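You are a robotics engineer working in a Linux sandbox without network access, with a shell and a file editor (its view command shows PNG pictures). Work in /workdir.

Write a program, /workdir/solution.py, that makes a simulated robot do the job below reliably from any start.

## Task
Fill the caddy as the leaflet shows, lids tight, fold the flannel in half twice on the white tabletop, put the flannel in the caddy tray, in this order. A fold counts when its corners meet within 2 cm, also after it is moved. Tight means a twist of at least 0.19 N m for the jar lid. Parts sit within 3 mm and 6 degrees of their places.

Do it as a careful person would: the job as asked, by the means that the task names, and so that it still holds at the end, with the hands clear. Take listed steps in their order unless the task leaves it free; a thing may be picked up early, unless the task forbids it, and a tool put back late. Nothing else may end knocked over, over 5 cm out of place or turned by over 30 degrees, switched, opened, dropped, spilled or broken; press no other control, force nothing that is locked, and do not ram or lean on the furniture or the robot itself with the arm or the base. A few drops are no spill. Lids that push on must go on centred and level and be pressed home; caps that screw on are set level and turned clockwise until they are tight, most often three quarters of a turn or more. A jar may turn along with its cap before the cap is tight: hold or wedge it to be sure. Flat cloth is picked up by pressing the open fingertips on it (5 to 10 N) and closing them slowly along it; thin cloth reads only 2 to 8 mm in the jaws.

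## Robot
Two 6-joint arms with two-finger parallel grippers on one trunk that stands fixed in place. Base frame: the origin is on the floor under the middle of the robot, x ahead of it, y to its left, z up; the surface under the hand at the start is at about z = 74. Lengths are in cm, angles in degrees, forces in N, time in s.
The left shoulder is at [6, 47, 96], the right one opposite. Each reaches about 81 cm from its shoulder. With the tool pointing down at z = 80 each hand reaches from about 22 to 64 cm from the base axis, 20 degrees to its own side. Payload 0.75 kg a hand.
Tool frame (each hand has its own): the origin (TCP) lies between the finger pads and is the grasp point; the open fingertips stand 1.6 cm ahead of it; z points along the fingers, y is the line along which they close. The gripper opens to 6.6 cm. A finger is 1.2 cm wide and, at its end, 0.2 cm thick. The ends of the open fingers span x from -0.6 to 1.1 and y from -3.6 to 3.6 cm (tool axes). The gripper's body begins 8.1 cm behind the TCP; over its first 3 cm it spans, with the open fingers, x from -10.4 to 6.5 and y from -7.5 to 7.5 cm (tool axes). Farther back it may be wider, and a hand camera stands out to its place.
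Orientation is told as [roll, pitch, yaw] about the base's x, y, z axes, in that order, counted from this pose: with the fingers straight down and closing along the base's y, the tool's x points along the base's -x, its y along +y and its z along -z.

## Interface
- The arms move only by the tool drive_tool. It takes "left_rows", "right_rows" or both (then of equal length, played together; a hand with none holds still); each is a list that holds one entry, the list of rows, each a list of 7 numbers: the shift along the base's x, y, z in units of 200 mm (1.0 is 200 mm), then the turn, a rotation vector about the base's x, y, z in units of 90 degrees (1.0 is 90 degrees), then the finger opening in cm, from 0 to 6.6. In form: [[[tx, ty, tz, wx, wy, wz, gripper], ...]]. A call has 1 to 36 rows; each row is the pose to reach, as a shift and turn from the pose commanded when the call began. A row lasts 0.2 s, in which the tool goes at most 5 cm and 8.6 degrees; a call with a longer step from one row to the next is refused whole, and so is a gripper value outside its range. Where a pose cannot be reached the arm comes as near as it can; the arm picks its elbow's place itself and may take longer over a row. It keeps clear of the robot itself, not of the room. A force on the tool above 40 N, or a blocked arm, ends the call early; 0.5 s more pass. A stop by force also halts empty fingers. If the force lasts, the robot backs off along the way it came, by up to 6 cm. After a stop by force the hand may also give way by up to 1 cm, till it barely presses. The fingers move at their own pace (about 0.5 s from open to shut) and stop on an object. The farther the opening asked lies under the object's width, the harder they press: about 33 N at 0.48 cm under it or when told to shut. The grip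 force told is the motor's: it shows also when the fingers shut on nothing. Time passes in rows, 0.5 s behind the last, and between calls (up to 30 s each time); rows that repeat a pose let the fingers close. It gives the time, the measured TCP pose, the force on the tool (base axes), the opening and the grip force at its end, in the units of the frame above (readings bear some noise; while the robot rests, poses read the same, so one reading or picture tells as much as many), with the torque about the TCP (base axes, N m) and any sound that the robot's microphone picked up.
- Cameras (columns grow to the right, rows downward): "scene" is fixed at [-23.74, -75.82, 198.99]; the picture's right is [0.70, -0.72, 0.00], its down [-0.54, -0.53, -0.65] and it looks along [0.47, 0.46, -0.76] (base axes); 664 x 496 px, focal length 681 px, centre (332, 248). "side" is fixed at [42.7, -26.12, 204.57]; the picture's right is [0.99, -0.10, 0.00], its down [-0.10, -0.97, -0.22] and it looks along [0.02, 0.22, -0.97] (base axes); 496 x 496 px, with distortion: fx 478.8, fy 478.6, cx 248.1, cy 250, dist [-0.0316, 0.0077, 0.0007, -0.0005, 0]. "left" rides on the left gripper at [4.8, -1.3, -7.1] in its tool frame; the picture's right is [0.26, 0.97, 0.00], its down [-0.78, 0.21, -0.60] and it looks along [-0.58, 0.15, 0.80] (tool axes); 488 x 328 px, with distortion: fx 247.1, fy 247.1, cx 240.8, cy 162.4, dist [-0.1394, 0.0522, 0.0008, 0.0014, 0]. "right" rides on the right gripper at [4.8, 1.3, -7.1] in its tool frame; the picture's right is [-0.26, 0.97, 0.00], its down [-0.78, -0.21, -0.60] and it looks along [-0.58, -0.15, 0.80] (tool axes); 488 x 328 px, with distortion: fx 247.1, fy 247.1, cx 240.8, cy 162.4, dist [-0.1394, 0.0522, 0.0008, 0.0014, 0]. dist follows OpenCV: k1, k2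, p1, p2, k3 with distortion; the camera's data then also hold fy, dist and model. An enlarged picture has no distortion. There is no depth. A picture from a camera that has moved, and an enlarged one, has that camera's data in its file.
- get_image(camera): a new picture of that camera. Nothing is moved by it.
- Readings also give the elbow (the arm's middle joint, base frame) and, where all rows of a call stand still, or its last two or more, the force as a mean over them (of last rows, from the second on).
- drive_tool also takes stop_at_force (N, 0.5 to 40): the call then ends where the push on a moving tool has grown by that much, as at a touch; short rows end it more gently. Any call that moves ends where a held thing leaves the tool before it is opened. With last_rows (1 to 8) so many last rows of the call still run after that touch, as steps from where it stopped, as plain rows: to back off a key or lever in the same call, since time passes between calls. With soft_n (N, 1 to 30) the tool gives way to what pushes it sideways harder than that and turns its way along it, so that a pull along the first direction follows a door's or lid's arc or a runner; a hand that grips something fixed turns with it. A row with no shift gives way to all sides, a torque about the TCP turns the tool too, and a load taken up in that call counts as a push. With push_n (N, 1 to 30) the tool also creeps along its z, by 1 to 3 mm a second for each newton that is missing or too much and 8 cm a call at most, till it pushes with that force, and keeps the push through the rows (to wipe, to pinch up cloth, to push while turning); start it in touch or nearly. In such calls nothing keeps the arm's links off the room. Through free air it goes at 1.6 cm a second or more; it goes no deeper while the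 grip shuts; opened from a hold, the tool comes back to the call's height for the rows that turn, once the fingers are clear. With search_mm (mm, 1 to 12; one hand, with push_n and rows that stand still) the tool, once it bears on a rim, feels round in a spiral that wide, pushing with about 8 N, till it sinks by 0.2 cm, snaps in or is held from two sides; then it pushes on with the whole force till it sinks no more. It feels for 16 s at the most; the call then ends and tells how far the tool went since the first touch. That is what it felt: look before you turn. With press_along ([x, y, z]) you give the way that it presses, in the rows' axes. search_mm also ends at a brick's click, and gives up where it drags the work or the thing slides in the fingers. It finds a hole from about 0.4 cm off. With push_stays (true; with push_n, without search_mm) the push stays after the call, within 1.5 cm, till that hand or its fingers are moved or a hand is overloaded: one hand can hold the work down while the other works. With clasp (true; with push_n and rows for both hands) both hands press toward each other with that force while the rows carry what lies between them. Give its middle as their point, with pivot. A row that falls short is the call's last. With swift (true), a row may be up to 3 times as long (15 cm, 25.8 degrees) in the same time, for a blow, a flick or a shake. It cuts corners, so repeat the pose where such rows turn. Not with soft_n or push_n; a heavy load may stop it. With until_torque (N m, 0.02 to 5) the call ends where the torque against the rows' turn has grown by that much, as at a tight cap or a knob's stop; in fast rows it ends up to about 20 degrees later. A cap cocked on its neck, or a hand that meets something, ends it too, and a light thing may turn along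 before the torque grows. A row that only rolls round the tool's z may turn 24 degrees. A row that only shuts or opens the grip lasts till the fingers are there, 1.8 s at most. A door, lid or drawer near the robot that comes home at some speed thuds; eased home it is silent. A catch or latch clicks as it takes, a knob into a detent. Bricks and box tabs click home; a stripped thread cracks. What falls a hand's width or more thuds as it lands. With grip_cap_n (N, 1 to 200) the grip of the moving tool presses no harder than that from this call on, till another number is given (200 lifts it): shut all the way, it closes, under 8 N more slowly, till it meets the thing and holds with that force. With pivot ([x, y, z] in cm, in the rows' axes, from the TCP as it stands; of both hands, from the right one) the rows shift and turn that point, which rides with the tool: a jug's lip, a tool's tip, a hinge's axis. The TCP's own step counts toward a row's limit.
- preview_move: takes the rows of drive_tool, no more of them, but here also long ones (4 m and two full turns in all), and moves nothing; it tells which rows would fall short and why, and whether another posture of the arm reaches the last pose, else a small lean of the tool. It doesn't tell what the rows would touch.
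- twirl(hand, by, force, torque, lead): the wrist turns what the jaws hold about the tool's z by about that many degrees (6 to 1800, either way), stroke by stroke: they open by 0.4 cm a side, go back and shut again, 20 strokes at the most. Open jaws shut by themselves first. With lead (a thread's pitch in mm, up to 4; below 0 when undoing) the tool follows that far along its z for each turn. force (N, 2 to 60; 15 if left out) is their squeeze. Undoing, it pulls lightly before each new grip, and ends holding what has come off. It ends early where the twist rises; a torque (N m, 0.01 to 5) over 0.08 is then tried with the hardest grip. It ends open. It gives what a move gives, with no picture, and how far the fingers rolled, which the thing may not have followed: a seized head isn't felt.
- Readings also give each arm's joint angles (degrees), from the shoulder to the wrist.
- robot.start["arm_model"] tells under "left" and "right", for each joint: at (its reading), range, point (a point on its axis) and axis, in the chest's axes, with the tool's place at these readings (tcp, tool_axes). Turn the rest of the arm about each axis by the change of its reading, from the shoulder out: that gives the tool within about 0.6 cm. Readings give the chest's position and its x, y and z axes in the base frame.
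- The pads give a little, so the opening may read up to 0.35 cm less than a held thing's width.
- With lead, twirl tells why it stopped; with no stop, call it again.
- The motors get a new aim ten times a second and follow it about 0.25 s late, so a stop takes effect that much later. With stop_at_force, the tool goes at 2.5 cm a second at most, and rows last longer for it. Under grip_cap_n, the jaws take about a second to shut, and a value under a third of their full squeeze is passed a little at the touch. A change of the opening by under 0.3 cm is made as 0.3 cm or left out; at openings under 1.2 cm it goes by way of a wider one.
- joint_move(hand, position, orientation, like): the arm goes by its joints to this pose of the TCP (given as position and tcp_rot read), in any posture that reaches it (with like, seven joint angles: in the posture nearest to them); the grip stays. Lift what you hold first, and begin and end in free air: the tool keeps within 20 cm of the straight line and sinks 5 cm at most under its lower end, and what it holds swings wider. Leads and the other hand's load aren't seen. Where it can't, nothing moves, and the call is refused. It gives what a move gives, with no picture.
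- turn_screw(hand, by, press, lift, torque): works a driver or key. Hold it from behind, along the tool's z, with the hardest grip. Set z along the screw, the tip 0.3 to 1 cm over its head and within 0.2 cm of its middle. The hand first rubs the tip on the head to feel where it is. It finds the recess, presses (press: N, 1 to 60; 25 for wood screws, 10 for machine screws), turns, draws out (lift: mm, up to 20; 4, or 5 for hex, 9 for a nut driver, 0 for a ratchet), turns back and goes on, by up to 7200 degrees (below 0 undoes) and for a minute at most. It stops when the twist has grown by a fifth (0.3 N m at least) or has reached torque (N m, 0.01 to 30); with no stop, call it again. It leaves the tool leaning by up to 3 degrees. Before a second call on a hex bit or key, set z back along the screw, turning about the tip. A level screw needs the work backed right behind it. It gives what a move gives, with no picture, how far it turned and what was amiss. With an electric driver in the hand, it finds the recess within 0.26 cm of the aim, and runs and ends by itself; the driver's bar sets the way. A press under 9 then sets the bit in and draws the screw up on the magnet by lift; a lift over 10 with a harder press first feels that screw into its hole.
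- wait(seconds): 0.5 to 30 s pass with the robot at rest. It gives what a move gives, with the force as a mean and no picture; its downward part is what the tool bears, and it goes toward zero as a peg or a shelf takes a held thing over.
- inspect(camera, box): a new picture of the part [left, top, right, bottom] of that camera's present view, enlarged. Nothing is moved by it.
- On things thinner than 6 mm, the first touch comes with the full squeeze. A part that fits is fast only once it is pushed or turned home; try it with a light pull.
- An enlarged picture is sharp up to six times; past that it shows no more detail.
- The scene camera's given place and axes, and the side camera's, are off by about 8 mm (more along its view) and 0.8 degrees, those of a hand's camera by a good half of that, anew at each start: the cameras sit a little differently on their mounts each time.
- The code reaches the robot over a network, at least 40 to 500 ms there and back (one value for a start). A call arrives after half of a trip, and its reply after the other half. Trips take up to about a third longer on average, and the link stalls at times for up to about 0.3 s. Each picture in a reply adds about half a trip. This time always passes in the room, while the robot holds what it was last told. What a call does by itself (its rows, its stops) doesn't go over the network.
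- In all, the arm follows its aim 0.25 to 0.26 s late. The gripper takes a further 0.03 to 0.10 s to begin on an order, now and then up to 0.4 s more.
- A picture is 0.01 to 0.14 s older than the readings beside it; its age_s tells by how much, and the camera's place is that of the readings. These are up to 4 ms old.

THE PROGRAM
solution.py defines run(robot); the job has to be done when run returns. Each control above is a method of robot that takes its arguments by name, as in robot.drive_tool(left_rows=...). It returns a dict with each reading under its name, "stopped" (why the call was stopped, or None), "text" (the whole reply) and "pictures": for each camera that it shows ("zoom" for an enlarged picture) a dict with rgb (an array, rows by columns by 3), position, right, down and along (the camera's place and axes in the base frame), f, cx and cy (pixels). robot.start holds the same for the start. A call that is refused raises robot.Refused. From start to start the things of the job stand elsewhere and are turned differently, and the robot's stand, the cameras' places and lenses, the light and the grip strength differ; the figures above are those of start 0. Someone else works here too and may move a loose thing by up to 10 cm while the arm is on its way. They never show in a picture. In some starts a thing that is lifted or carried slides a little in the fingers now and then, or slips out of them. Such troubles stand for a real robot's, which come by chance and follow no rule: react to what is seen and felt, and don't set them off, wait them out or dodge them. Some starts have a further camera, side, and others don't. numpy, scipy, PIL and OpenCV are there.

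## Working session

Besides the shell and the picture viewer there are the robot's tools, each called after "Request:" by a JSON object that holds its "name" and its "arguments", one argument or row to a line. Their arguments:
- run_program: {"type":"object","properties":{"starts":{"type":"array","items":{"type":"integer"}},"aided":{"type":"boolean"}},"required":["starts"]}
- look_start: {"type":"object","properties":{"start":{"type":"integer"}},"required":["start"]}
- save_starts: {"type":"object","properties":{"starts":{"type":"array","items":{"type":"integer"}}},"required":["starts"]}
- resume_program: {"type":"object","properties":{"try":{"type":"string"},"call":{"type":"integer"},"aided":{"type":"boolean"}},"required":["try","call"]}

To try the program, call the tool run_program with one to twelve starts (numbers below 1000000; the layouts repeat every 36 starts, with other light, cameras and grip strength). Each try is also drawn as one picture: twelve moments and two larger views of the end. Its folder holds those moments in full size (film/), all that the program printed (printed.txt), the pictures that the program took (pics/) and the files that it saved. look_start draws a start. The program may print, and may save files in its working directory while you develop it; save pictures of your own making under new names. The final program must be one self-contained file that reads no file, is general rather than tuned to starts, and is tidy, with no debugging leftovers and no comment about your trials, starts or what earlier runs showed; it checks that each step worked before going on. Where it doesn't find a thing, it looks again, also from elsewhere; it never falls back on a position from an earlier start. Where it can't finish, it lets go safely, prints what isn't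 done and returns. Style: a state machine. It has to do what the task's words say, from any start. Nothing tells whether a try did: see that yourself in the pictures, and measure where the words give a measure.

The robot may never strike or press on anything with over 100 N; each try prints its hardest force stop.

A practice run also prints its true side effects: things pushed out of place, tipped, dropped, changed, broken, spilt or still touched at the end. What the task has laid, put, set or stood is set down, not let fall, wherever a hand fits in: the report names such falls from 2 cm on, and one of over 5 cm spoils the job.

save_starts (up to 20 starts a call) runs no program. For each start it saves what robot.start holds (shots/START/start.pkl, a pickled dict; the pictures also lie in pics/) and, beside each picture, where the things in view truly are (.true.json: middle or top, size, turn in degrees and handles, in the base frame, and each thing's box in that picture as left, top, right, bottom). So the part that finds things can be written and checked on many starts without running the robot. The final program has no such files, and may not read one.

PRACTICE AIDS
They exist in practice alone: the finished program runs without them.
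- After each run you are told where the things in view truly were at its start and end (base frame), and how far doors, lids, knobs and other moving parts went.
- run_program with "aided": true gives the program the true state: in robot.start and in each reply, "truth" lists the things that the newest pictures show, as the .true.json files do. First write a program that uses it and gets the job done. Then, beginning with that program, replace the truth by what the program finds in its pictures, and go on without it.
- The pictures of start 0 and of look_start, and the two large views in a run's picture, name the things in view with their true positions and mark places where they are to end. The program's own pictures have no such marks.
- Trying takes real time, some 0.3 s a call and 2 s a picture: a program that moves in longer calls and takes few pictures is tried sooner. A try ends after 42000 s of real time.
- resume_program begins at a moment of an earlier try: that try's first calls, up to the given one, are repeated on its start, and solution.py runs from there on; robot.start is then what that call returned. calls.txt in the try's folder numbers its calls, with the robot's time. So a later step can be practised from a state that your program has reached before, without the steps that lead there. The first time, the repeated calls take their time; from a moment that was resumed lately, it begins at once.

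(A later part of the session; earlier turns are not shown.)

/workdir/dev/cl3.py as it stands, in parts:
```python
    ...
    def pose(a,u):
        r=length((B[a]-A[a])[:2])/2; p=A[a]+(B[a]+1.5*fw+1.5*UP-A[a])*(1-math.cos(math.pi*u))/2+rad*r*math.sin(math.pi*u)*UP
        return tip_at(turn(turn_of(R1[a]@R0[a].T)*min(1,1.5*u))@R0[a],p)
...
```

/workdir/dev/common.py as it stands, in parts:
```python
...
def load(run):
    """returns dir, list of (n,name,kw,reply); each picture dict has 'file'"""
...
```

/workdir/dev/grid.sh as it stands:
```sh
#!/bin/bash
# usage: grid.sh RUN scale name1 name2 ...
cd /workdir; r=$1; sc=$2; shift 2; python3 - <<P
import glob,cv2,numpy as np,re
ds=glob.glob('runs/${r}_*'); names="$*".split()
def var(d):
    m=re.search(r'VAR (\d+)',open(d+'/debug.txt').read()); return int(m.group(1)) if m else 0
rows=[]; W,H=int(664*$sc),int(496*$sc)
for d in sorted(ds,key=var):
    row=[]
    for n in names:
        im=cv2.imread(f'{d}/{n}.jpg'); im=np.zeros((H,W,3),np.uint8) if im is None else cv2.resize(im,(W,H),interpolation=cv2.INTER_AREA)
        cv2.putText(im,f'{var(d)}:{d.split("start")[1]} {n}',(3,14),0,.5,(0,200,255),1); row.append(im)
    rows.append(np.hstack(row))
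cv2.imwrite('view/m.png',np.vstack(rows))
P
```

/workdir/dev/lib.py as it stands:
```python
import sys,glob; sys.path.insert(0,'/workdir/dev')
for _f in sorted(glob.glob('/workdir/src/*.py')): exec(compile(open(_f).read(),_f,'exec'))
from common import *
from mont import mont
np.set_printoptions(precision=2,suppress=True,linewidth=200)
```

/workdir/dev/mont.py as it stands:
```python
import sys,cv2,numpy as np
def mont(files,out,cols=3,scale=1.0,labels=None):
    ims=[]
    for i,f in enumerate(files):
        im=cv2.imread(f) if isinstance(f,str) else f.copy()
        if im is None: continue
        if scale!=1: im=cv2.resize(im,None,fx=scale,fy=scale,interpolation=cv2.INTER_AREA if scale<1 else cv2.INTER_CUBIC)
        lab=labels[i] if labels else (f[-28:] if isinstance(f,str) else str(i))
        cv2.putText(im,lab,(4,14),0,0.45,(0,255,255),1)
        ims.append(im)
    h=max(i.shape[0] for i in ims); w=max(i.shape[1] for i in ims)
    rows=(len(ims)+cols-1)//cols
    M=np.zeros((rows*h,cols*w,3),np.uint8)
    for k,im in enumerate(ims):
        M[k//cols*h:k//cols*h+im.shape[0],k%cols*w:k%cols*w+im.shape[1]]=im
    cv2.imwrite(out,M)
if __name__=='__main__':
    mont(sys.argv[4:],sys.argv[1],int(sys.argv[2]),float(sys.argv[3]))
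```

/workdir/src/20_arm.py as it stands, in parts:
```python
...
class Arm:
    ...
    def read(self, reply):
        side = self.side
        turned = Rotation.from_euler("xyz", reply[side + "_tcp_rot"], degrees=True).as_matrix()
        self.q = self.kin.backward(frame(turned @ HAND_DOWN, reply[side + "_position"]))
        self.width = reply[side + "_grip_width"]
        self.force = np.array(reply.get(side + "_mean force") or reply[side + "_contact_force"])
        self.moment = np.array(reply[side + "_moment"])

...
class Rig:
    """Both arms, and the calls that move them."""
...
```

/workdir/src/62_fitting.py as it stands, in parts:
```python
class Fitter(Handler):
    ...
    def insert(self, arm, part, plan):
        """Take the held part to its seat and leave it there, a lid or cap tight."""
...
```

Request:
{"name": "run_program", "arguments": {
  "starts": [33,105,141,177,213,249],
  "aided": true
}}

```text
start 33: the program ran to its end; ended at 146 s after 73 calls; force stops 0; side effects: none; picture: runs/061_start33/film.png
truly, at the start (base frame, cm): caddy middle [46.9, -31.0, 75.5], turned 70.0 degrees; soaking jar middle [32.6, 28.0, 76.8], turned -9.0 degrees; ring sieve middle [32.9, 40.0, 76.3], turned 20.0 degrees; silver wash bottle middle [48.6, 54.4, 78.5], turned 135.0 degrees; eye loupe middle [44.2, 34.2, 76.2], turned -122.0 degrees; ring brush middle [26.3, 32.2, 78.5], turned -59.0 degrees; jar lid middle [54.0, 41.6, 74.7], turned 42.0 degrees; bottle cap middle [50.0, 23.3, 75.0], turned -127.0 degrees; flannel middle [47.0, 6.3, 74.2], its own corners [[30.8, 19.1, 74.1], [33.7, -9.3, 74.3], [63.2, -6.6, 74.1], [60.5, 21.9, 74.1]], 97% lying open; white tabletop top [56.2, 7.5, 74.0], turned -90.0 degrees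; caddy tray top [42.6, -29.5, 74.8], turned 70.0 degrees
truly, at the end (base frame, cm): caddy middle [46.9, -31.0, 75.5], turned 70.0 degrees; soaking jar middle [32.6, 28.0, 76.8], turned -9.0 degrees; ring sieve middle [32.9, 40.0, 76.3], turned 20.0 degrees; silver wash bottle middle [48.6, 54.4, 78.5], turned 135.0 degrees; eye loupe middle [44.2, 34.2, 76.2], turned -122.0 degrees; ring brush middle [26.3, 32.2, 78.5], turned -59.0 degrees; jar lid middle [54.0, 41.6, 74.7], turned 42.0 degrees; bottle cap middle [50.0, 23.3, 75.0], turned -127.0 degrees; flannel middle [34.7, 1.7, 74.6], its own corners [[42.0, -5.2, 74.1], [43.9, -1.8, 74.5], [40.5, -5.6, 74.1], [42.1, -6.0, 74.2]], 28% lying open; white tabletop top [56.2, 7.5, 74.0], turned -90.0 degrees; caddy tray top [42.6, -29.5, 74.8], turned 70.0 degrees

start 105: the program ran to its end; ended at 155 s after 73 calls; force stops 0; side effects: none; picture: runs/061_start105/film.png
truly, at the start (base frame, cm): caddy middle [46.9, -31.1, 75.5], turned 70.0 degrees; soaking jar middle [32.6, 27.9, 76.8], turned -9.0 degrees; ring sieve middle [32.9, 40.0, 76.3], turned 20.0 degrees; silver wash bottle middle [48.6, 54.3, 78.5], turned 135.0 degrees; eye loupe middle [44.2, 34.2, 76.2], turned -122.0 degrees; ring brush middle [26.3, 32.2, 78.5], turned -59.0 degrees; jar lid middle [54.0, 41.6, 74.7], turned 42.0 degrees; bottle cap middle [50.0, 23.3, 75.0], turned -127.0 degrees; flannel middle [47.0, 6.3, 74.2], its own corners [[30.8, 19.1, 74.1], [33.6, -9.3, 74.3], [63.2, -6.6, 74.1], [60.5, 21.9, 74.1]], 97% lying open; white tabletop top [56.2, 7.5, 74.0], turned -90.0 degrees; caddy tray top [42.6, -29.5, 74.8], turned 70.0 degrees
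truly, at the end (base frame, cm): caddy middle [46.9, -31.1, 75.5], turned 70.0 degrees; soaking jar middle [32.6, 27.9, 76.8], turned -9.0 degrees; ring sieve middle [32.9, 40.0, 76.3], turned 20.0 degrees; silver wash bottle middle [48.6, 54.3, 78.5], turned 135.0 degrees; eye loupe middle [44.2, 34.2, 76.2], turned -122.0 degrees; ring brush middle [26.3, 32.2, 78.5], turned -59.0 degrees; jar lid middle [54.0, 41.6, 74.7], turned 42.0 degrees; bottle cap middle [50.0, 23.3, 75.0], turned -127.0 degrees; flannel middle [34.1, 1.7, 74.4], its own corners [[41.2, -6.7, 74.1], [41.2, -6.4, 74.1], [40.5, -4.2, 74.1], [41.3, -4.1, 74.6]], 29% lying open; white tabletop top [56.2, 7.5, 74.0], turned -90.0 degrees; caddy tray top [42.6, -29.5, 74.8], turned 70.0 degrees

start 141: the program ran to its end; ended at 164 s after 69 calls; force stops 0; side effects: none; picture: runs/061_start141/film.png
truly, at the start (base frame, cm): caddy middle [46.9, -31.1, 75.5], turned 70.0 degrees; soaking jar middle [32.6, 27.9, 76.8], turned -9.0 degrees; ring sieve middle [32.9, 40.0, 76.3], turned 20.0 degrees; silver wash bottle middle [48.6, 54.3, 78.5], turned 135.0 degrees; eye loupe middle [44.2, 34.2, 76.2], turned -122.0 degrees; ring brush middle [26.3, 32.2, 78.5], turned -59.0 degrees; jar lid middle [54.0, 41.6, 74.7], turned 42.0 degrees; bottle cap middle [50.0, 23.3, 75.0], turned -127.0 degrees; flannel middle [47.0, 6.3, 74.2], its own corners [[30.8, 19.1, 74.1], [33.6, -9.3, 74.3], [63.2, -6.6, 74.1], [60.5, 21.9, 74.1]], 97% lying open; white tabletop top [56.2, 7.5, 74.0], turned -90.0 degrees; caddy tray top [42.6, -29.5, 74.8], turned 70.0 degrees
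truly, at the end (base frame, cm): caddy middle [46.9, -31.1, 75.5], turned 70.0 degrees; soaking jar middle [32.6, 27.9, 76.8], turned -9.0 degrees; ring sieve middle [32.9, 40.0, 76.3], turned 20.0 degrees; silver wash bottle middle [48.6, 54.3, 78.5], turned 135.0 degrees; eye loupe middle [44.2, 34.2, 76.2], turned -122.0 degrees; ring brush middle [26.3, 32.2, 78.5], turned -59.0 degrees; jar lid middle [54.0, 41.6, 74.7], turned 42.0 degrees; bottle cap middle [50.0, 23.3, 75.0], turned -127.0 degrees; flannel middle [34.7, 2.3, 74.7], its own corners [[40.4, -5.0, 74.3], [42.7, -6.5, 74.6], [41.4, -0.2, 74.1], [42.6, 0.3, 74.2]], 29% lying open; white tabletop top [56.2, 7.5, 74.0], turned -90.0 degrees; caddy tray top [42.6, -29.5, 74.8], turned 70.0 degrees

start 177: the program ran to its end; ended at 148 s after 68 calls; force stops 0; side effects: none; picture: runs/061_start177/film.png
truly, at the start (base frame, cm): caddy middle [46.9, -31.1, 75.5], turned 70.0 degrees; soaking jar middle [32.6, 27.9, 76.8], turned -9.0 degrees; ring sieve middle [32.9, 40.0, 76.3], turned 20.0 degrees; silver wash bottle middle [48.6, 54.3, 78.5], turned 135.0 degrees; eye loupe middle [44.2, 34.2, 76.2], turned -122.0 degrees; ring brush middle [26.3, 32.2, 78.5], turned -59.0 degrees; jar lid middle [54.0, 41.6, 74.7], turned 42.0 degrees; bottle cap middle [50.0, 23.3, 75.0], turned -127.0 degrees; flannel middle [47.0, 6.3, 74.2], its own corners [[30.8, 19.1, 74.1], [33.6, -9.3, 74.3], [63.2, -6.6, 74.1], [60.5, 21.9, 74.1]], 97% lying open; white tabletop top [56.2, 7.5, 74.0], turned -90.0 degrees; caddy tray top [42.6, -29.5, 74.8], turned 70.0 degrees
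truly, at the end (base frame, cm): caddy middle [46.9, -31.1, 75.5], turned 70.0 degrees; soaking jar middle [32.6, 27.9, 76.8], turned -9.0 degrees; ring sieve middle [32.9, 40.0, 76.3], turned 20.0 degrees; silver wash bottle middle [48.6, 54.3, 78.5], turned 135.0 degrees; eye loupe middle [44.2, 34.2, 76.2], turned -122.0 degrees; ring brush middle [26.3, 32.2, 78.5], turned -59.0 degrees; jar lid middle [54.0, 41.6, 74.7], turned 42.0 degrees; bottle cap middle [50.0, 23.3, 75.0], turned -127.0 degrees; flannel middle [34.8, 1.6, 74.5], its own corners [[42.6, -7.8, 74.4], [41.8, -9.4, 74.2], [40.5, -2.5, 74.1], [43.5, 2.9, 74.4]], 33% lying open; white tabletop top [56.2, 7.5, 74.0], turned -90.0 degrees; caddy tray top [42.6, -29.5, 74.8], turned 70.0 degrees

start 213: the program ran to its end; ended at 154 s after 70 calls; force stops 0; side effects: none; picture: runs/061_start213/film.png
truly, at the start (base frame, cm): caddy middle [46.9, -31.0, 75.5], turned 70.0 degrees; soaking jar middle [32.6, 28.0, 76.8], turned -9.0 degrees; ring sieve middle [32.9, 40.0, 76.3], turned 20.0 degrees; silver wash bottle middle [48.6, 54.4, 78.5], turned 135.0 degrees; eye loupe middle [44.2, 34.2, 76.2], turned -122.0 degrees; ring brush middle [26.3, 32.2, 78.5], turned -59.0 degrees; jar lid middle [54.0, 41.6, 74.7], turned 42.0 degrees; bottle cap middle [50.0, 23.3, 75.0], turned -127.0 degrees; flannel middle [47.0, 6.3, 74.2], its own corners [[30.8, 19.1, 74.1], [33.7, -9.3, 74.3], [63.2, -6.6, 74.1], [60.5, 21.9, 74.1]], 97% lying open; white tabletop top [56.2, 7.5, 74.0], turned -90.0 degrees; caddy tray top [42.6, -29.5, 74.8], turned 70.0 degrees
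truly, at the end (base frame, cm): caddy middle [46.9, -31.0, 75.5], turned 70.0 degrees; soaking jar middle [32.6, 28.0, 76.8], turned -9.0 degrees; ring sieve middle [32.9, 40.0, 76.3], turned 20.0 degrees; silver wash bottle middle [48.6, 54.4, 78.5], turned 135.0 degrees; eye loupe middle [44.2, 34.2, 76.2], turned -122.0 degrees; ring brush middle [26.3, 32.2, 78.5], turned -59.0 degrees; jar lid middle [54.0, 41.6, 74.7], turned 42.0 degrees; bottle cap middle [50.0, 23.3, 75.0], turned -127.0 degrees; flannel middle [34.1, 2.0, 74.8], its own corners [[41.3, -5.0, 74.2], [40.7, -4.3, 74.1], [39.2, -4.6, 74.1], [41.7, -5.4, 74.2]], 26% lying open; white tabletop top [56.2, 7.5, 74.0], turned -90.0 degrees; caddy tray top [42.6, -29.5, 74.8], turned 70.0 degrees

start 249: the program ran to its end; ended at 152 s after 72 calls; force stops 0; side effects: none; picture: runs/061_start249/film.png
truly, at the start (base frame, cm): caddy middle [46.9, -31.0, 75.5], turned 70.0 degrees; soaking jar middle [32.6, 28.0, 76.8], turned -9.0 degrees; ring sieve middle [32.9, 40.0, 76.3], turned 20.0 degrees; silver wash bottle middle [48.6, 54.4, 78.5], turned 135.0 degrees; eye loupe middle [44.2, 34.2, 76.2], turned -122.0 degrees; ring brush middle [26.3, 32.2, 78.5], turned -59.0 degrees; jar lid middle [54.0, 41.6, 74.7], turned 42.0 degrees; bottle cap middle [50.0, 23.3, 75.0], turned -127.0 degrees; flannel middle [47.0, 6.3, 74.2], its own corners [[30.8, 19.1, 74.1], [33.7, -9.3, 74.3], [63.2, -6.6, 74.1], [60.5, 21.9, 74.1]], 97% lying open; white tabletop top [56.2, 7.5, 74.0], turned -90.0 degrees; caddy tray top [42.6, -29.5, 74.8], turned 70.0 degrees
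truly, at the end (base frame, cm): caddy middle [46.9, -31.0, 75.5], turned 70.0 degrees; soaking jar middle [32.6, 28.0, 76.8], turned -9.0 degrees; ring sieve middle [32.9, 40.0, 76.3], turned 20.0 degrees; silver wash bottle middle [48.6, 54.4, 78.5], turned 135.0 degrees; eye loupe middle [44.2, 34.2, 76.2], turned -122.0 degrees; ring brush middle [26.3, 32.2, 78.5], turned -59.0 degrees; jar lid middle [54.0, 41.6, 74.7], turned 42.0 degrees; bottle cap middle [50.0, 23.3, 75.0], turned -127.0 degrees; flannel middle [34.5, 1.3, 74.6], its own corners [[42.8, -5.4, 74.9], [42.0, -5.8, 75.5], [39.1, -6.2, 74.1], [42.8, -2.9, 74.7]], 27% lying open; white tabletop top [56.2, 7.5, 74.0], turned -90.0 degrees; caddy tray top [42.6, -29.5, 74.8], turned 70.0 degrees
```

```bash
cd /workdir && for d in runs/061_*; do echo $d; grep -E -A0 'VAR|SEE|GAP1|FOLD2|hang|STOP|CRASH' $d/debug.txt | cut -c1-200; done; dev/grid.sh 061 0.42 f1 tl tr t1 t4
```

```text
runs/061_start105
VAR 2
SEE0 [ 2.52 -0.39  1.84  0.52 -0.25  0.12 -0.45 -0.43] [0.   1.   0.94 0.5 ]
--
SEE1 left [ 1.36 -0.04] [0.   0.56 0.69 0.25] [30.2 27.9 30.  27.3] [29.7 29.7 29.6 29.8]
SEE1 right [0.93 0.06] [0.44 0.31 0.   0.56] [29.2 31.8 28.9 31.4] [29.7 29.7 29.6 29.8]
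--
GAP1 l0.22 r0.25 [-1.8  1.4  1.7 -1.8] [-12.2 -15.1 -14.9 -12. ] [[-2.4, 0.3], [-2.2, 0.3]]
SEE2 left 0.11 11.4 [0.94 0.   0.56 0.75] [14.  30.  16.1 30.2] hd [2.  3.3]
SEE2 right 0.01 1.17 [0.81 0.81 0.44 0.  ] [16.7 29.4 14.6 29.7] hd [2.  3.3]
--
FOLD2 SSl0.31 r0.31 [ 3.   3.2 -3.2 -3.2] 
  hang z[0.1 0.1 0.2] y[ 2.2 -0.   2.4] [0, 'drag'] -0.7/2.2 0.5/-0.3 0.7/2.4 s2.77 
  hang z[0.3 0.1 0.2] y[2.1 0.1 2.4] [25, 'arc'] -0.7/2.2 -0.0/-0.3 0.2/2.3 s2.66 END -0.7/2.2 -0.0/-0.3 0.1/2.3 s2.65
runs/061_start141
VAR 1
SEE0 [ 5.27 -0.13  2.96  0.61 -0.34  0.17 -0.5  -0.29] [0.   1.   0.88 0.69]
--
SEE1 left [ 5.02 -1.04] [0.   0.62 0.   0.06] [30.1 29.8 27.7 29.7] [29.6 29.6 29.7 29.8]
SEE1 right [3.3  0.28] [0.   0.5  0.   0.44] [29.7 29.8 28.9 29.8] [29.6 29.6 29.7 29.8]
--
GAP1 l0.20 r0.22 [-1.3  2.1  2.4 -0.8] [-10.4 -16.6 -16.6  -6.3] [[-4.9, 1.6], [-3.3, 1.8]]
SEE2 left 1.78 8.52 [1.   0.   0.31 1.  ] [13.2 29.8 12.2 30.8] hd [-1.   9.1]
SEE2 right -0.48 -0.79 [0.75 0.75 0.56 0.31] [18.1 30.3 11.9 30.2] hd [3.6 9.1]
--
FOLD2 l0.37 r0.88 [ 2.   1.4 -2.6 -2.6] 
  hang z[1.6 3.2 1.2] y[5.6 1.2 7.1] [25, 'arc'] -1.8/6.3 -2.3/1.5 -0.1/6.3 s6.58 
  hang z[0.9 3.3 1. ] y[6.8 1.1 7.4] [0, 'drag'] -1.2/6.2 -2.3/1.5 -0.2/6.7 s6.71 END -1.3/6.3 -2.3/1.5 -0.1/6.8 s6.81
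runs/061_start177
VAR 4
SEE0 [ 4.99 -0.17  2.66  0.55 -0.42  0.14 -0.6  -0.29] [0.   0.94 0.94 0.62]
--
SEE1 left [ 4.92 -1.42] [0.   0.56 0.   0.06] [29.8 29.8 27.1 29.7] [29.6 29.7 29.7 29.8]
SEE1 right [2.9  0.34] [0.   0.5  0.   0.44] [29.4 29.8 28.9 29.8] [29.6 29.7 29.7 29.8]
--
GAP1 l0.21 r0.21 [-1.5  2.1  1.8 -3.5] [-10.  -16.5 -16.   -6. ] [[-9.7, 1.5], [-5.4, 2.1]]
SEE2 left 0.47 10.57 [1.   0.   0.44 0.75] [14.3 30.4 14.4 29.7] hd [0.2 3.5]
SEE2 right -0.77 1.8 [1.   0.   0.44 0.12] [14.4 28.9 14.3 29. ] hd [-0.1  3.5]
--
FOLD2 Sl0.38 r0.21 [ 2.9  3.5 -2.9 -2.4] 
  hang z[ 0.9 -0.1 -0.9] y[ 6.3  2.4 13.1] [0, 'drag'] -2.3/5.7 1.3/1.7 1.8/12.0 s12.13 
  hang z[ 0.7 -0.2 -0.5] y[ 7.2  2.3 12.8] [25, 'arc'] -1.4/6.9 0.8/1.6 1.9/12.9 s13.03 END -1.3/6.9 0.8/1.6 1.7/12.3 s12.42
runs/061_start213
VAR 0
SEE0 [ 1.7  -0.49  1.33  0.54 -0.22  0.27 -0.5  -0.35] [0.   1.   0.94 0.88]
--
SEE1 left [-0.15  0.42] [0.44 0.56 0.62 0.19] [31.2 29.5 30.  30.4] [29.9 29.7 29.7 29.9]
SEE1 right [-0.12  0.18] [0.56 0.38 0.56 0.62] [28.8 29.7 29.  28.5] [29.9 29.7 29.7 29.9]
--
GAP1 l0.22 r0.24 [-1.5  1.9  2.  -1.6] [-13.6 -13.6 -13.3 -13.3] [[0.7, 0.2], [0.9, 0.1]]
SEE2 left 0.14 11.31 [0.94 0.   0.5  0.69] [13.6 29.8 15.1 30.6] hd [1.4 2.5]
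SEE2 right 0.14 2.14 [0.94 0.81 0.44 0.06] [15.2 29.6 13.9 29.7] hd [1.3 2.5]
--
FOLD2 Sl0.29 r0.36 [ 3.5  2.6 -3.1 -3.2] 
  hang z[ 0.2 -0.3 -0.3] y[-0.6 -0.2 -0.7] [0, 'drag'] -1.9/-2.4 1.5/-1.4 1.7/-1.9 s3.64 
  hang z[0.6 0.2 0.2] y[-0.5 -0.4 -0.9] [25, 'arc'] -1.6/-0.3 0.5/-0.6 0.8/-1.1 s2.54 END -1.5/-0.3 0.6/-0.7 1.0/-1.1 s2.63
runs/061_start249
VAR 5
SEE0 [ 2.82 -0.21  1.5   0.53 -0.48  0.4  -0.59 -0.1 ] [0.   0.75 0.94 0.62]
--
SEE1 left [1.62 1.03] [0.   0.62 0.62 0.12] [32.8 28.5 30.2 27.2] [29.6 29.7 29.6 29.8]
SEE1 right [1.76 0.14] [0.   0.44 0.   0.62] [29.3 29.7 28.9 29.7] [29.6 29.7 29.6 29.8]
--
GAP1 l0.21 r0.20 [-1.4  1.7  1.9 -1.5] [-12.  -14.9 -14.9 -11.9] [[0.1, 0.2], [0.2, 0.2]]
SEE2 left 0.07 9.88 [1.   0.   0.44 0.75] [13.  30.3 14.8 29.8] hd [1.7 2.7]
SEE2 right -0.27 0.73 [0.94 0.81 0.56 0.25] [14.9 29.6 13.4 28.8] hd [2.7 2.7]
--
FOLD2 Sl0.64 r0.47 [ 5.5  3.2 -2.9 -3. ] 
  hang z[1.7 0.1 0.6] y[-1.1  1.   2.2] [25, 'arc'] -3.0/-0.4 0.9/0.7 0.8/3.2 s5.28 
  hang z[1.9 0.2 0.5] y[-0.6  0.4  2.5] [0, 'drag'] -2.9/-0.2 0.5/0.5 0.5/3.1 s4.79 END -2.9/-0.4 0.8/0.4 0.8/2.9 s4.99
runs/061_start33
VAR 3
SEE0 [ 1.25 -0.38  1.06  0.52 -0.17  0.41 -0.32 -0.09] [0.   0.88 0.94 0.69]
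--
SEE1 left [-0.01  0.23] [0.5  0.62 0.5  0.25] [30.9 29.7 30.  30.4] [29.8 29.8 29.7 29.8]
SEE1 right [-0.17  0.16] [0.56 0.5  0.5  0.62] [29.3 29.7 29.1 28.6] [29.8 29.8 29.7 29.8]
--
GAP1 l0.22 r0.20 [-1.8  1.7  1.6 -1.7] [-13.6 -13.6 -13.3 -13.4] [[0.8, 0.3], [1.0, 0.4]]
SEE2 left 0.2 11.28 [0.94 0.   0.5  0.75] [14.  29.9 15.7 30.3] hd [1.6 2.8]
SEE2 right -0.03 2.03 [0.94 0.88 0.5  0.12] [15.2 29.7 14.  29.2] hd [1.8 2.8]
--
FOLD2 SSl0.34 r0.41 [ 3.   0.9 -2.5 -2.7] 
  hang z[2.9 2.8 2.9] y[-3.7 -3.  -3.6] [25, 'arc'] -3.4/-3.7 -2.3/-2.9 -2.1/-3.6 s5.05 
  hang z[2.6 2.4 2.6] y[-3.9 -3.1 -4. ] [0, 'drag'] -3.4/-3.8 -2.0/-3.3 -1.9/-4.1 s5.11 END -3.4/-3.8 -1.9/-3.4 -1.8/-4.2 s5.11
```

View /workdir/view/m.png

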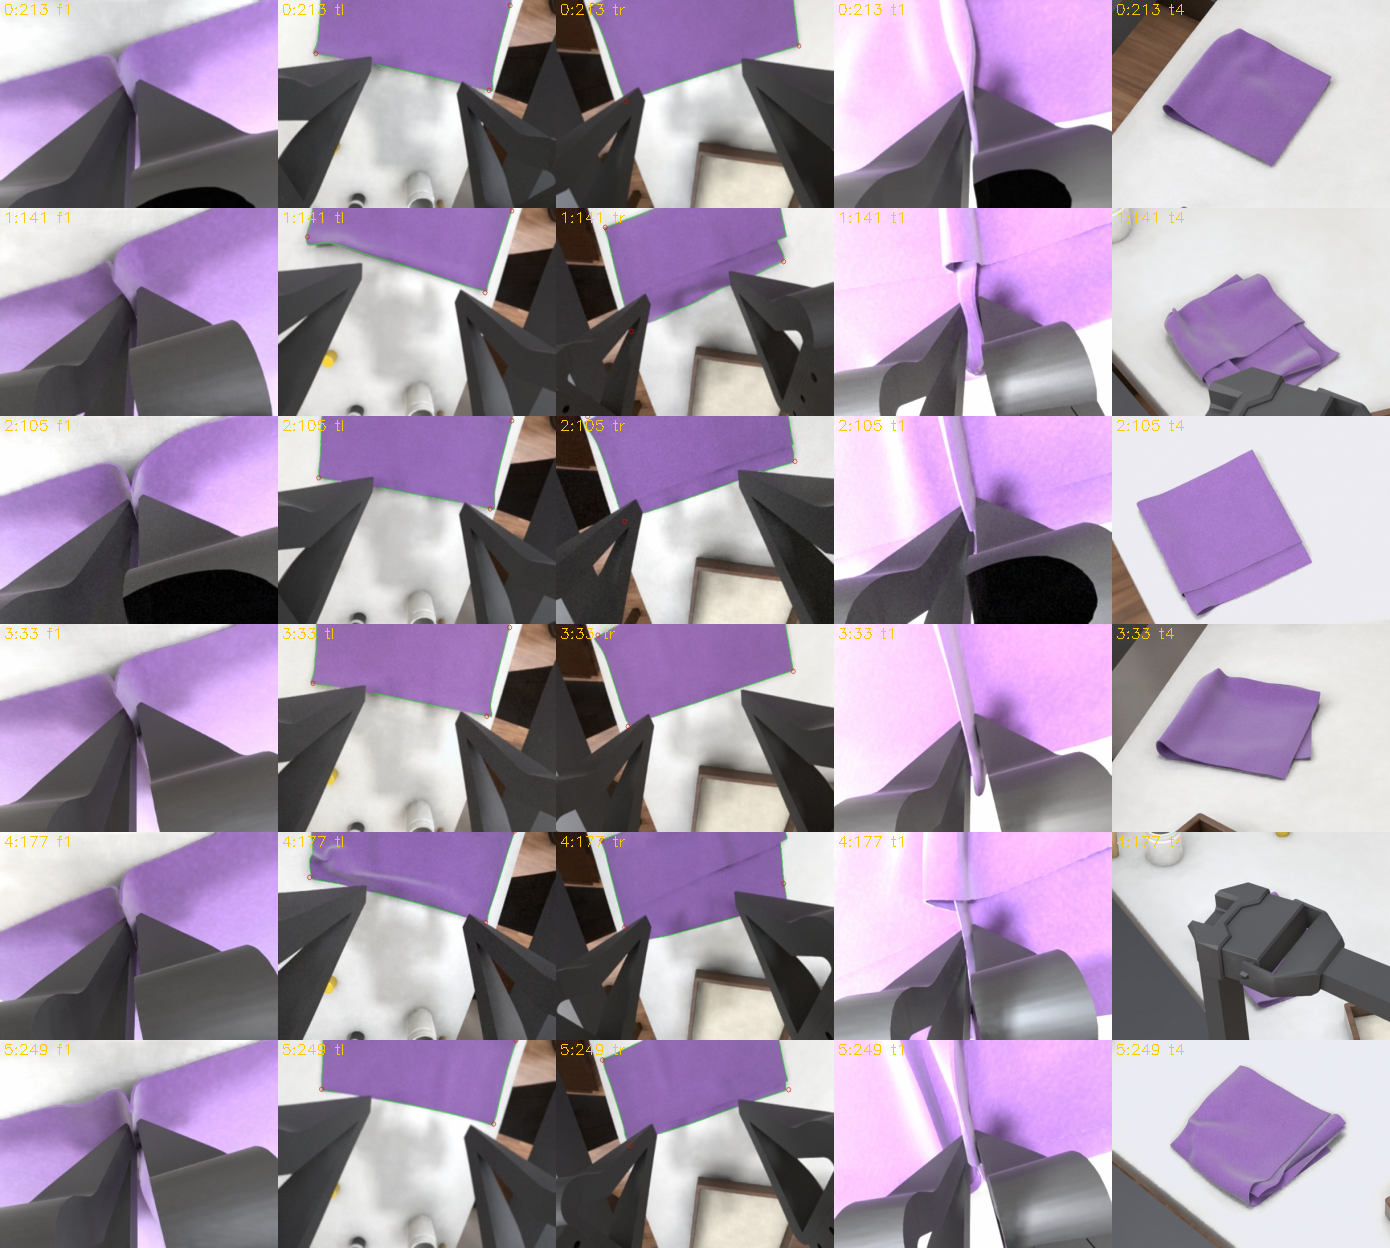

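```bash
cd /workdir && cat > dev/roll.py <<'E'
import sys; sys.path.insert(0,'/workdir/dev')
from lib import *
class R: pass
for run in sys.argv[1:]:
  for d in sorted(glob.glob('/workdir/runs/%s_*'%run)):
    d,L=load(d); s=L[0][3]; r=R(); n=int(d.split('start')[1])
    for c,p in s['pictures'].items(): p['rgb']=None
    r.start=s; rig=Rig(r)
    key='/workdir/cache/c2_'+'_'.join(str(v) for v in s['left_position']+s['right_position']); err,cad=pickle.load(open(key,'rb'))
    for a,e in zip(rig.arms,err.reshape(2,12)): a.zero=np.radians(e[:6])
    out=[]; prev=None
    for e in L[1:]:
        if e[1]!='drive_tool' or 'refused' in e[3]: continue
        rows=e[2].get('right_rows')
        if rows and prev and rows[0][0][6]>5.5 and rows[0][-1][6]<3.2 and rows[0][0][6]<6.5:
            for rep in (prev,e[3]):
                for a in rig.arms:
                    a.read(rep); y=a.pose[:3,1]; out.append('%s %.2f F%s M%s'%(a.side[0],np.degrees(y[2]*np.sign(y[0])),a.force.round(0),a.moment[1].round(2)))
        prev=e[3]
    g=[l for l in open(d+'/debug.txt') if l.startswith('FOLD2')]
    print(run,n,g[0][6:60].strip() if g else '','\n    ',' | '.join(out))
E
python3 dev/roll.py 058 061
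```

```text
058 105 z-0.04/-0.21 l0.34 r0.39 [ 3.3  2.1 -3.  -3. ] [-11.5 
     l 0.14 F[-1. -1.  8.] M0.02 | r 0.17 F[ 1.  0. 10.] M0.05 | l 0.24 F[-0. -0. 10.] M0.04 | r 0.07 F[-2. -2.  9.] M-0.04 | l 0.05 F[ 2. -1. -1.] M0.03 | r 0.41 F[-7. -9. 12.] M0.12 | l 0.05 F[ 2. -1. -1.] M0.25 | r 0.39 F[-1. -1. 13.] M0.0
058 141 z-0.05/-0.17 Sl0.35 r0.20 [ 2.   1.5 -1.5 -1.1] [-13.3 
     l -0.07 F[ 2. -2. -1.] M-0.02 | r 0.23 F[ 2.  1. 13.] M0.3 | l -0.07 F[ 2. -1. -1.] M0.01 | r -0.07 F[ 2.  2. 14.] M0.16
058 177 z-0.11/-0.26 Sl0.38 r0.34 [ 3.6  3.6 -2.5 -2.4] [-11.2 
     l 0.15 F[-1. -1. 12.] M-0.16 | r 0.35 F[-0.  0. 10.] M-0.15 | l 0.24 F[ 3. -3. 13.] M0.26 | r 0.17 F[1. 2. 9.] M0.13 | l -0.16 F[ 2. -1. -2.] M-0.07 | r 0.30 F[ 1.  1. 13.] M-0.23 | l -0.16 F[ 2. -1. -2.] M0.25 | r 0.59 F[ 3.  2. 13.] M0.07
058 213 z0.10/-0.24 Sl0.36 r0.26 [ 1.9  1.9 -1.5 -1.5] [-11.8 
     l -0.08 F[ 2.  0. -2.] M-0.06 | r 0.10 F[ 3.  4. 12.] M0.14 | l -0.07 F[ 1. -1. -1.] M-0.06 | r -0.50 F[ 0. -0. 14.] M-0.09
058 249 z-0.33/-0.20 Sl0.32 r0.86 [ 2.3  1.8 -1.7 -2.2] [-13.3 
     l 0.10 F[-4.  3. 11.] M0.12 | r 0.24 F[ 1.  0. 11.] M0.08 | l 0.19 F[-3.  2. 12.] M0.23 | r 0.17 F[-1. -1.  9.] M-0.21 | l 0.04 F[ 2. -0. -1.] M-0.02 | r 0.31 F[-4. -6. 11.] M-0.11 | l 0.04 F[ 2. -1. -1.] M0.0 | r 0.31 F[-2. -4. 11.] M-0.22
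058 33 z-0.07/-0.19 Sl0.35 r0.38 [ 2.4  2.2 -1.4 -1.3] [-11.6 
     l -0.06 F[ 2. -2. -1.] M0.03 | r 0.57 F[ 5.  8. 11.] M0.15 | l -0.06 F[ 2. -1. -1.] M-0.12 | r 0.28 F[ 0.  1. 12.] M-0.21
061 105 SSl0.31 r0.31 [ 3.   3.2 -3.2 -3.2] 
     l 0.14 F[ 7. -8.  8.] M0.12 | r -0.11 F[ 4.  4. 11.] M0.42 | l 0.05 F[ 2. -3. 11.] M0.22 | r -0.19 F[ 1.  2. 12.] M0.4
061 141 l0.37 r0.88 [ 2.   1.4 -2.6 -2.6] 
     l 0.21 F[ 1. -1. 12.] M0.09 | r 0.45 F[1. 0. 8.] M-0.24 | l 0.21 F[-0.  0.  9.] M-0.19 | r 0.44 F[1. 0. 9.] M0.13
061 177 Sl0.38 r0.21 [ 2.9  3.5 -2.9 -2.4] 
     l 0.24 F[-1.  0.  9.] M0.09 | r 0.19 F[-2. -1. 10.] M-0.01 | l 0.25 F[-0. -0. 10.] M0.33 | r 0.19 F[-2. -2.  9.] M-0.19
061 213 Sl0.29 r0.36 [ 3.5  2.6 -3.1 -3.2] 
     l 0.24 F[-1.  1.  9.] M-0.09 | r -0.05 F[-4. -2. 12.] M-0.24 | l 0.24 F[ 2. -2. 10.] M-0.13 | r -0.16 F[-1. -1. 11.] M-0.25
061 249 Sl0.64 r0.47 [ 5.5  3.2 -2.9 -3. ] 
     l 0.07 F[-1.  1.  8.] M0.07 | r 0.05 F[-0. -1. 13.] M0.04 | l -0.02 F[-2.  2.  9.] M-0.21 | r -0.05 F[-2. -2. 10.] M-0.09
061 33 SSl0.34 r0.41 [ 3.   0.9 -2.5 -2.7] 
     l 0.18 F[ 4. -4. 11.] M0.26 | r 0.23 F[-3. -2. 12.] M-0.19 | l -0.01 F[ 1. -1. 12.] M0.19 | r 0.24 F[-2. -2. 10.] M0.02
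```

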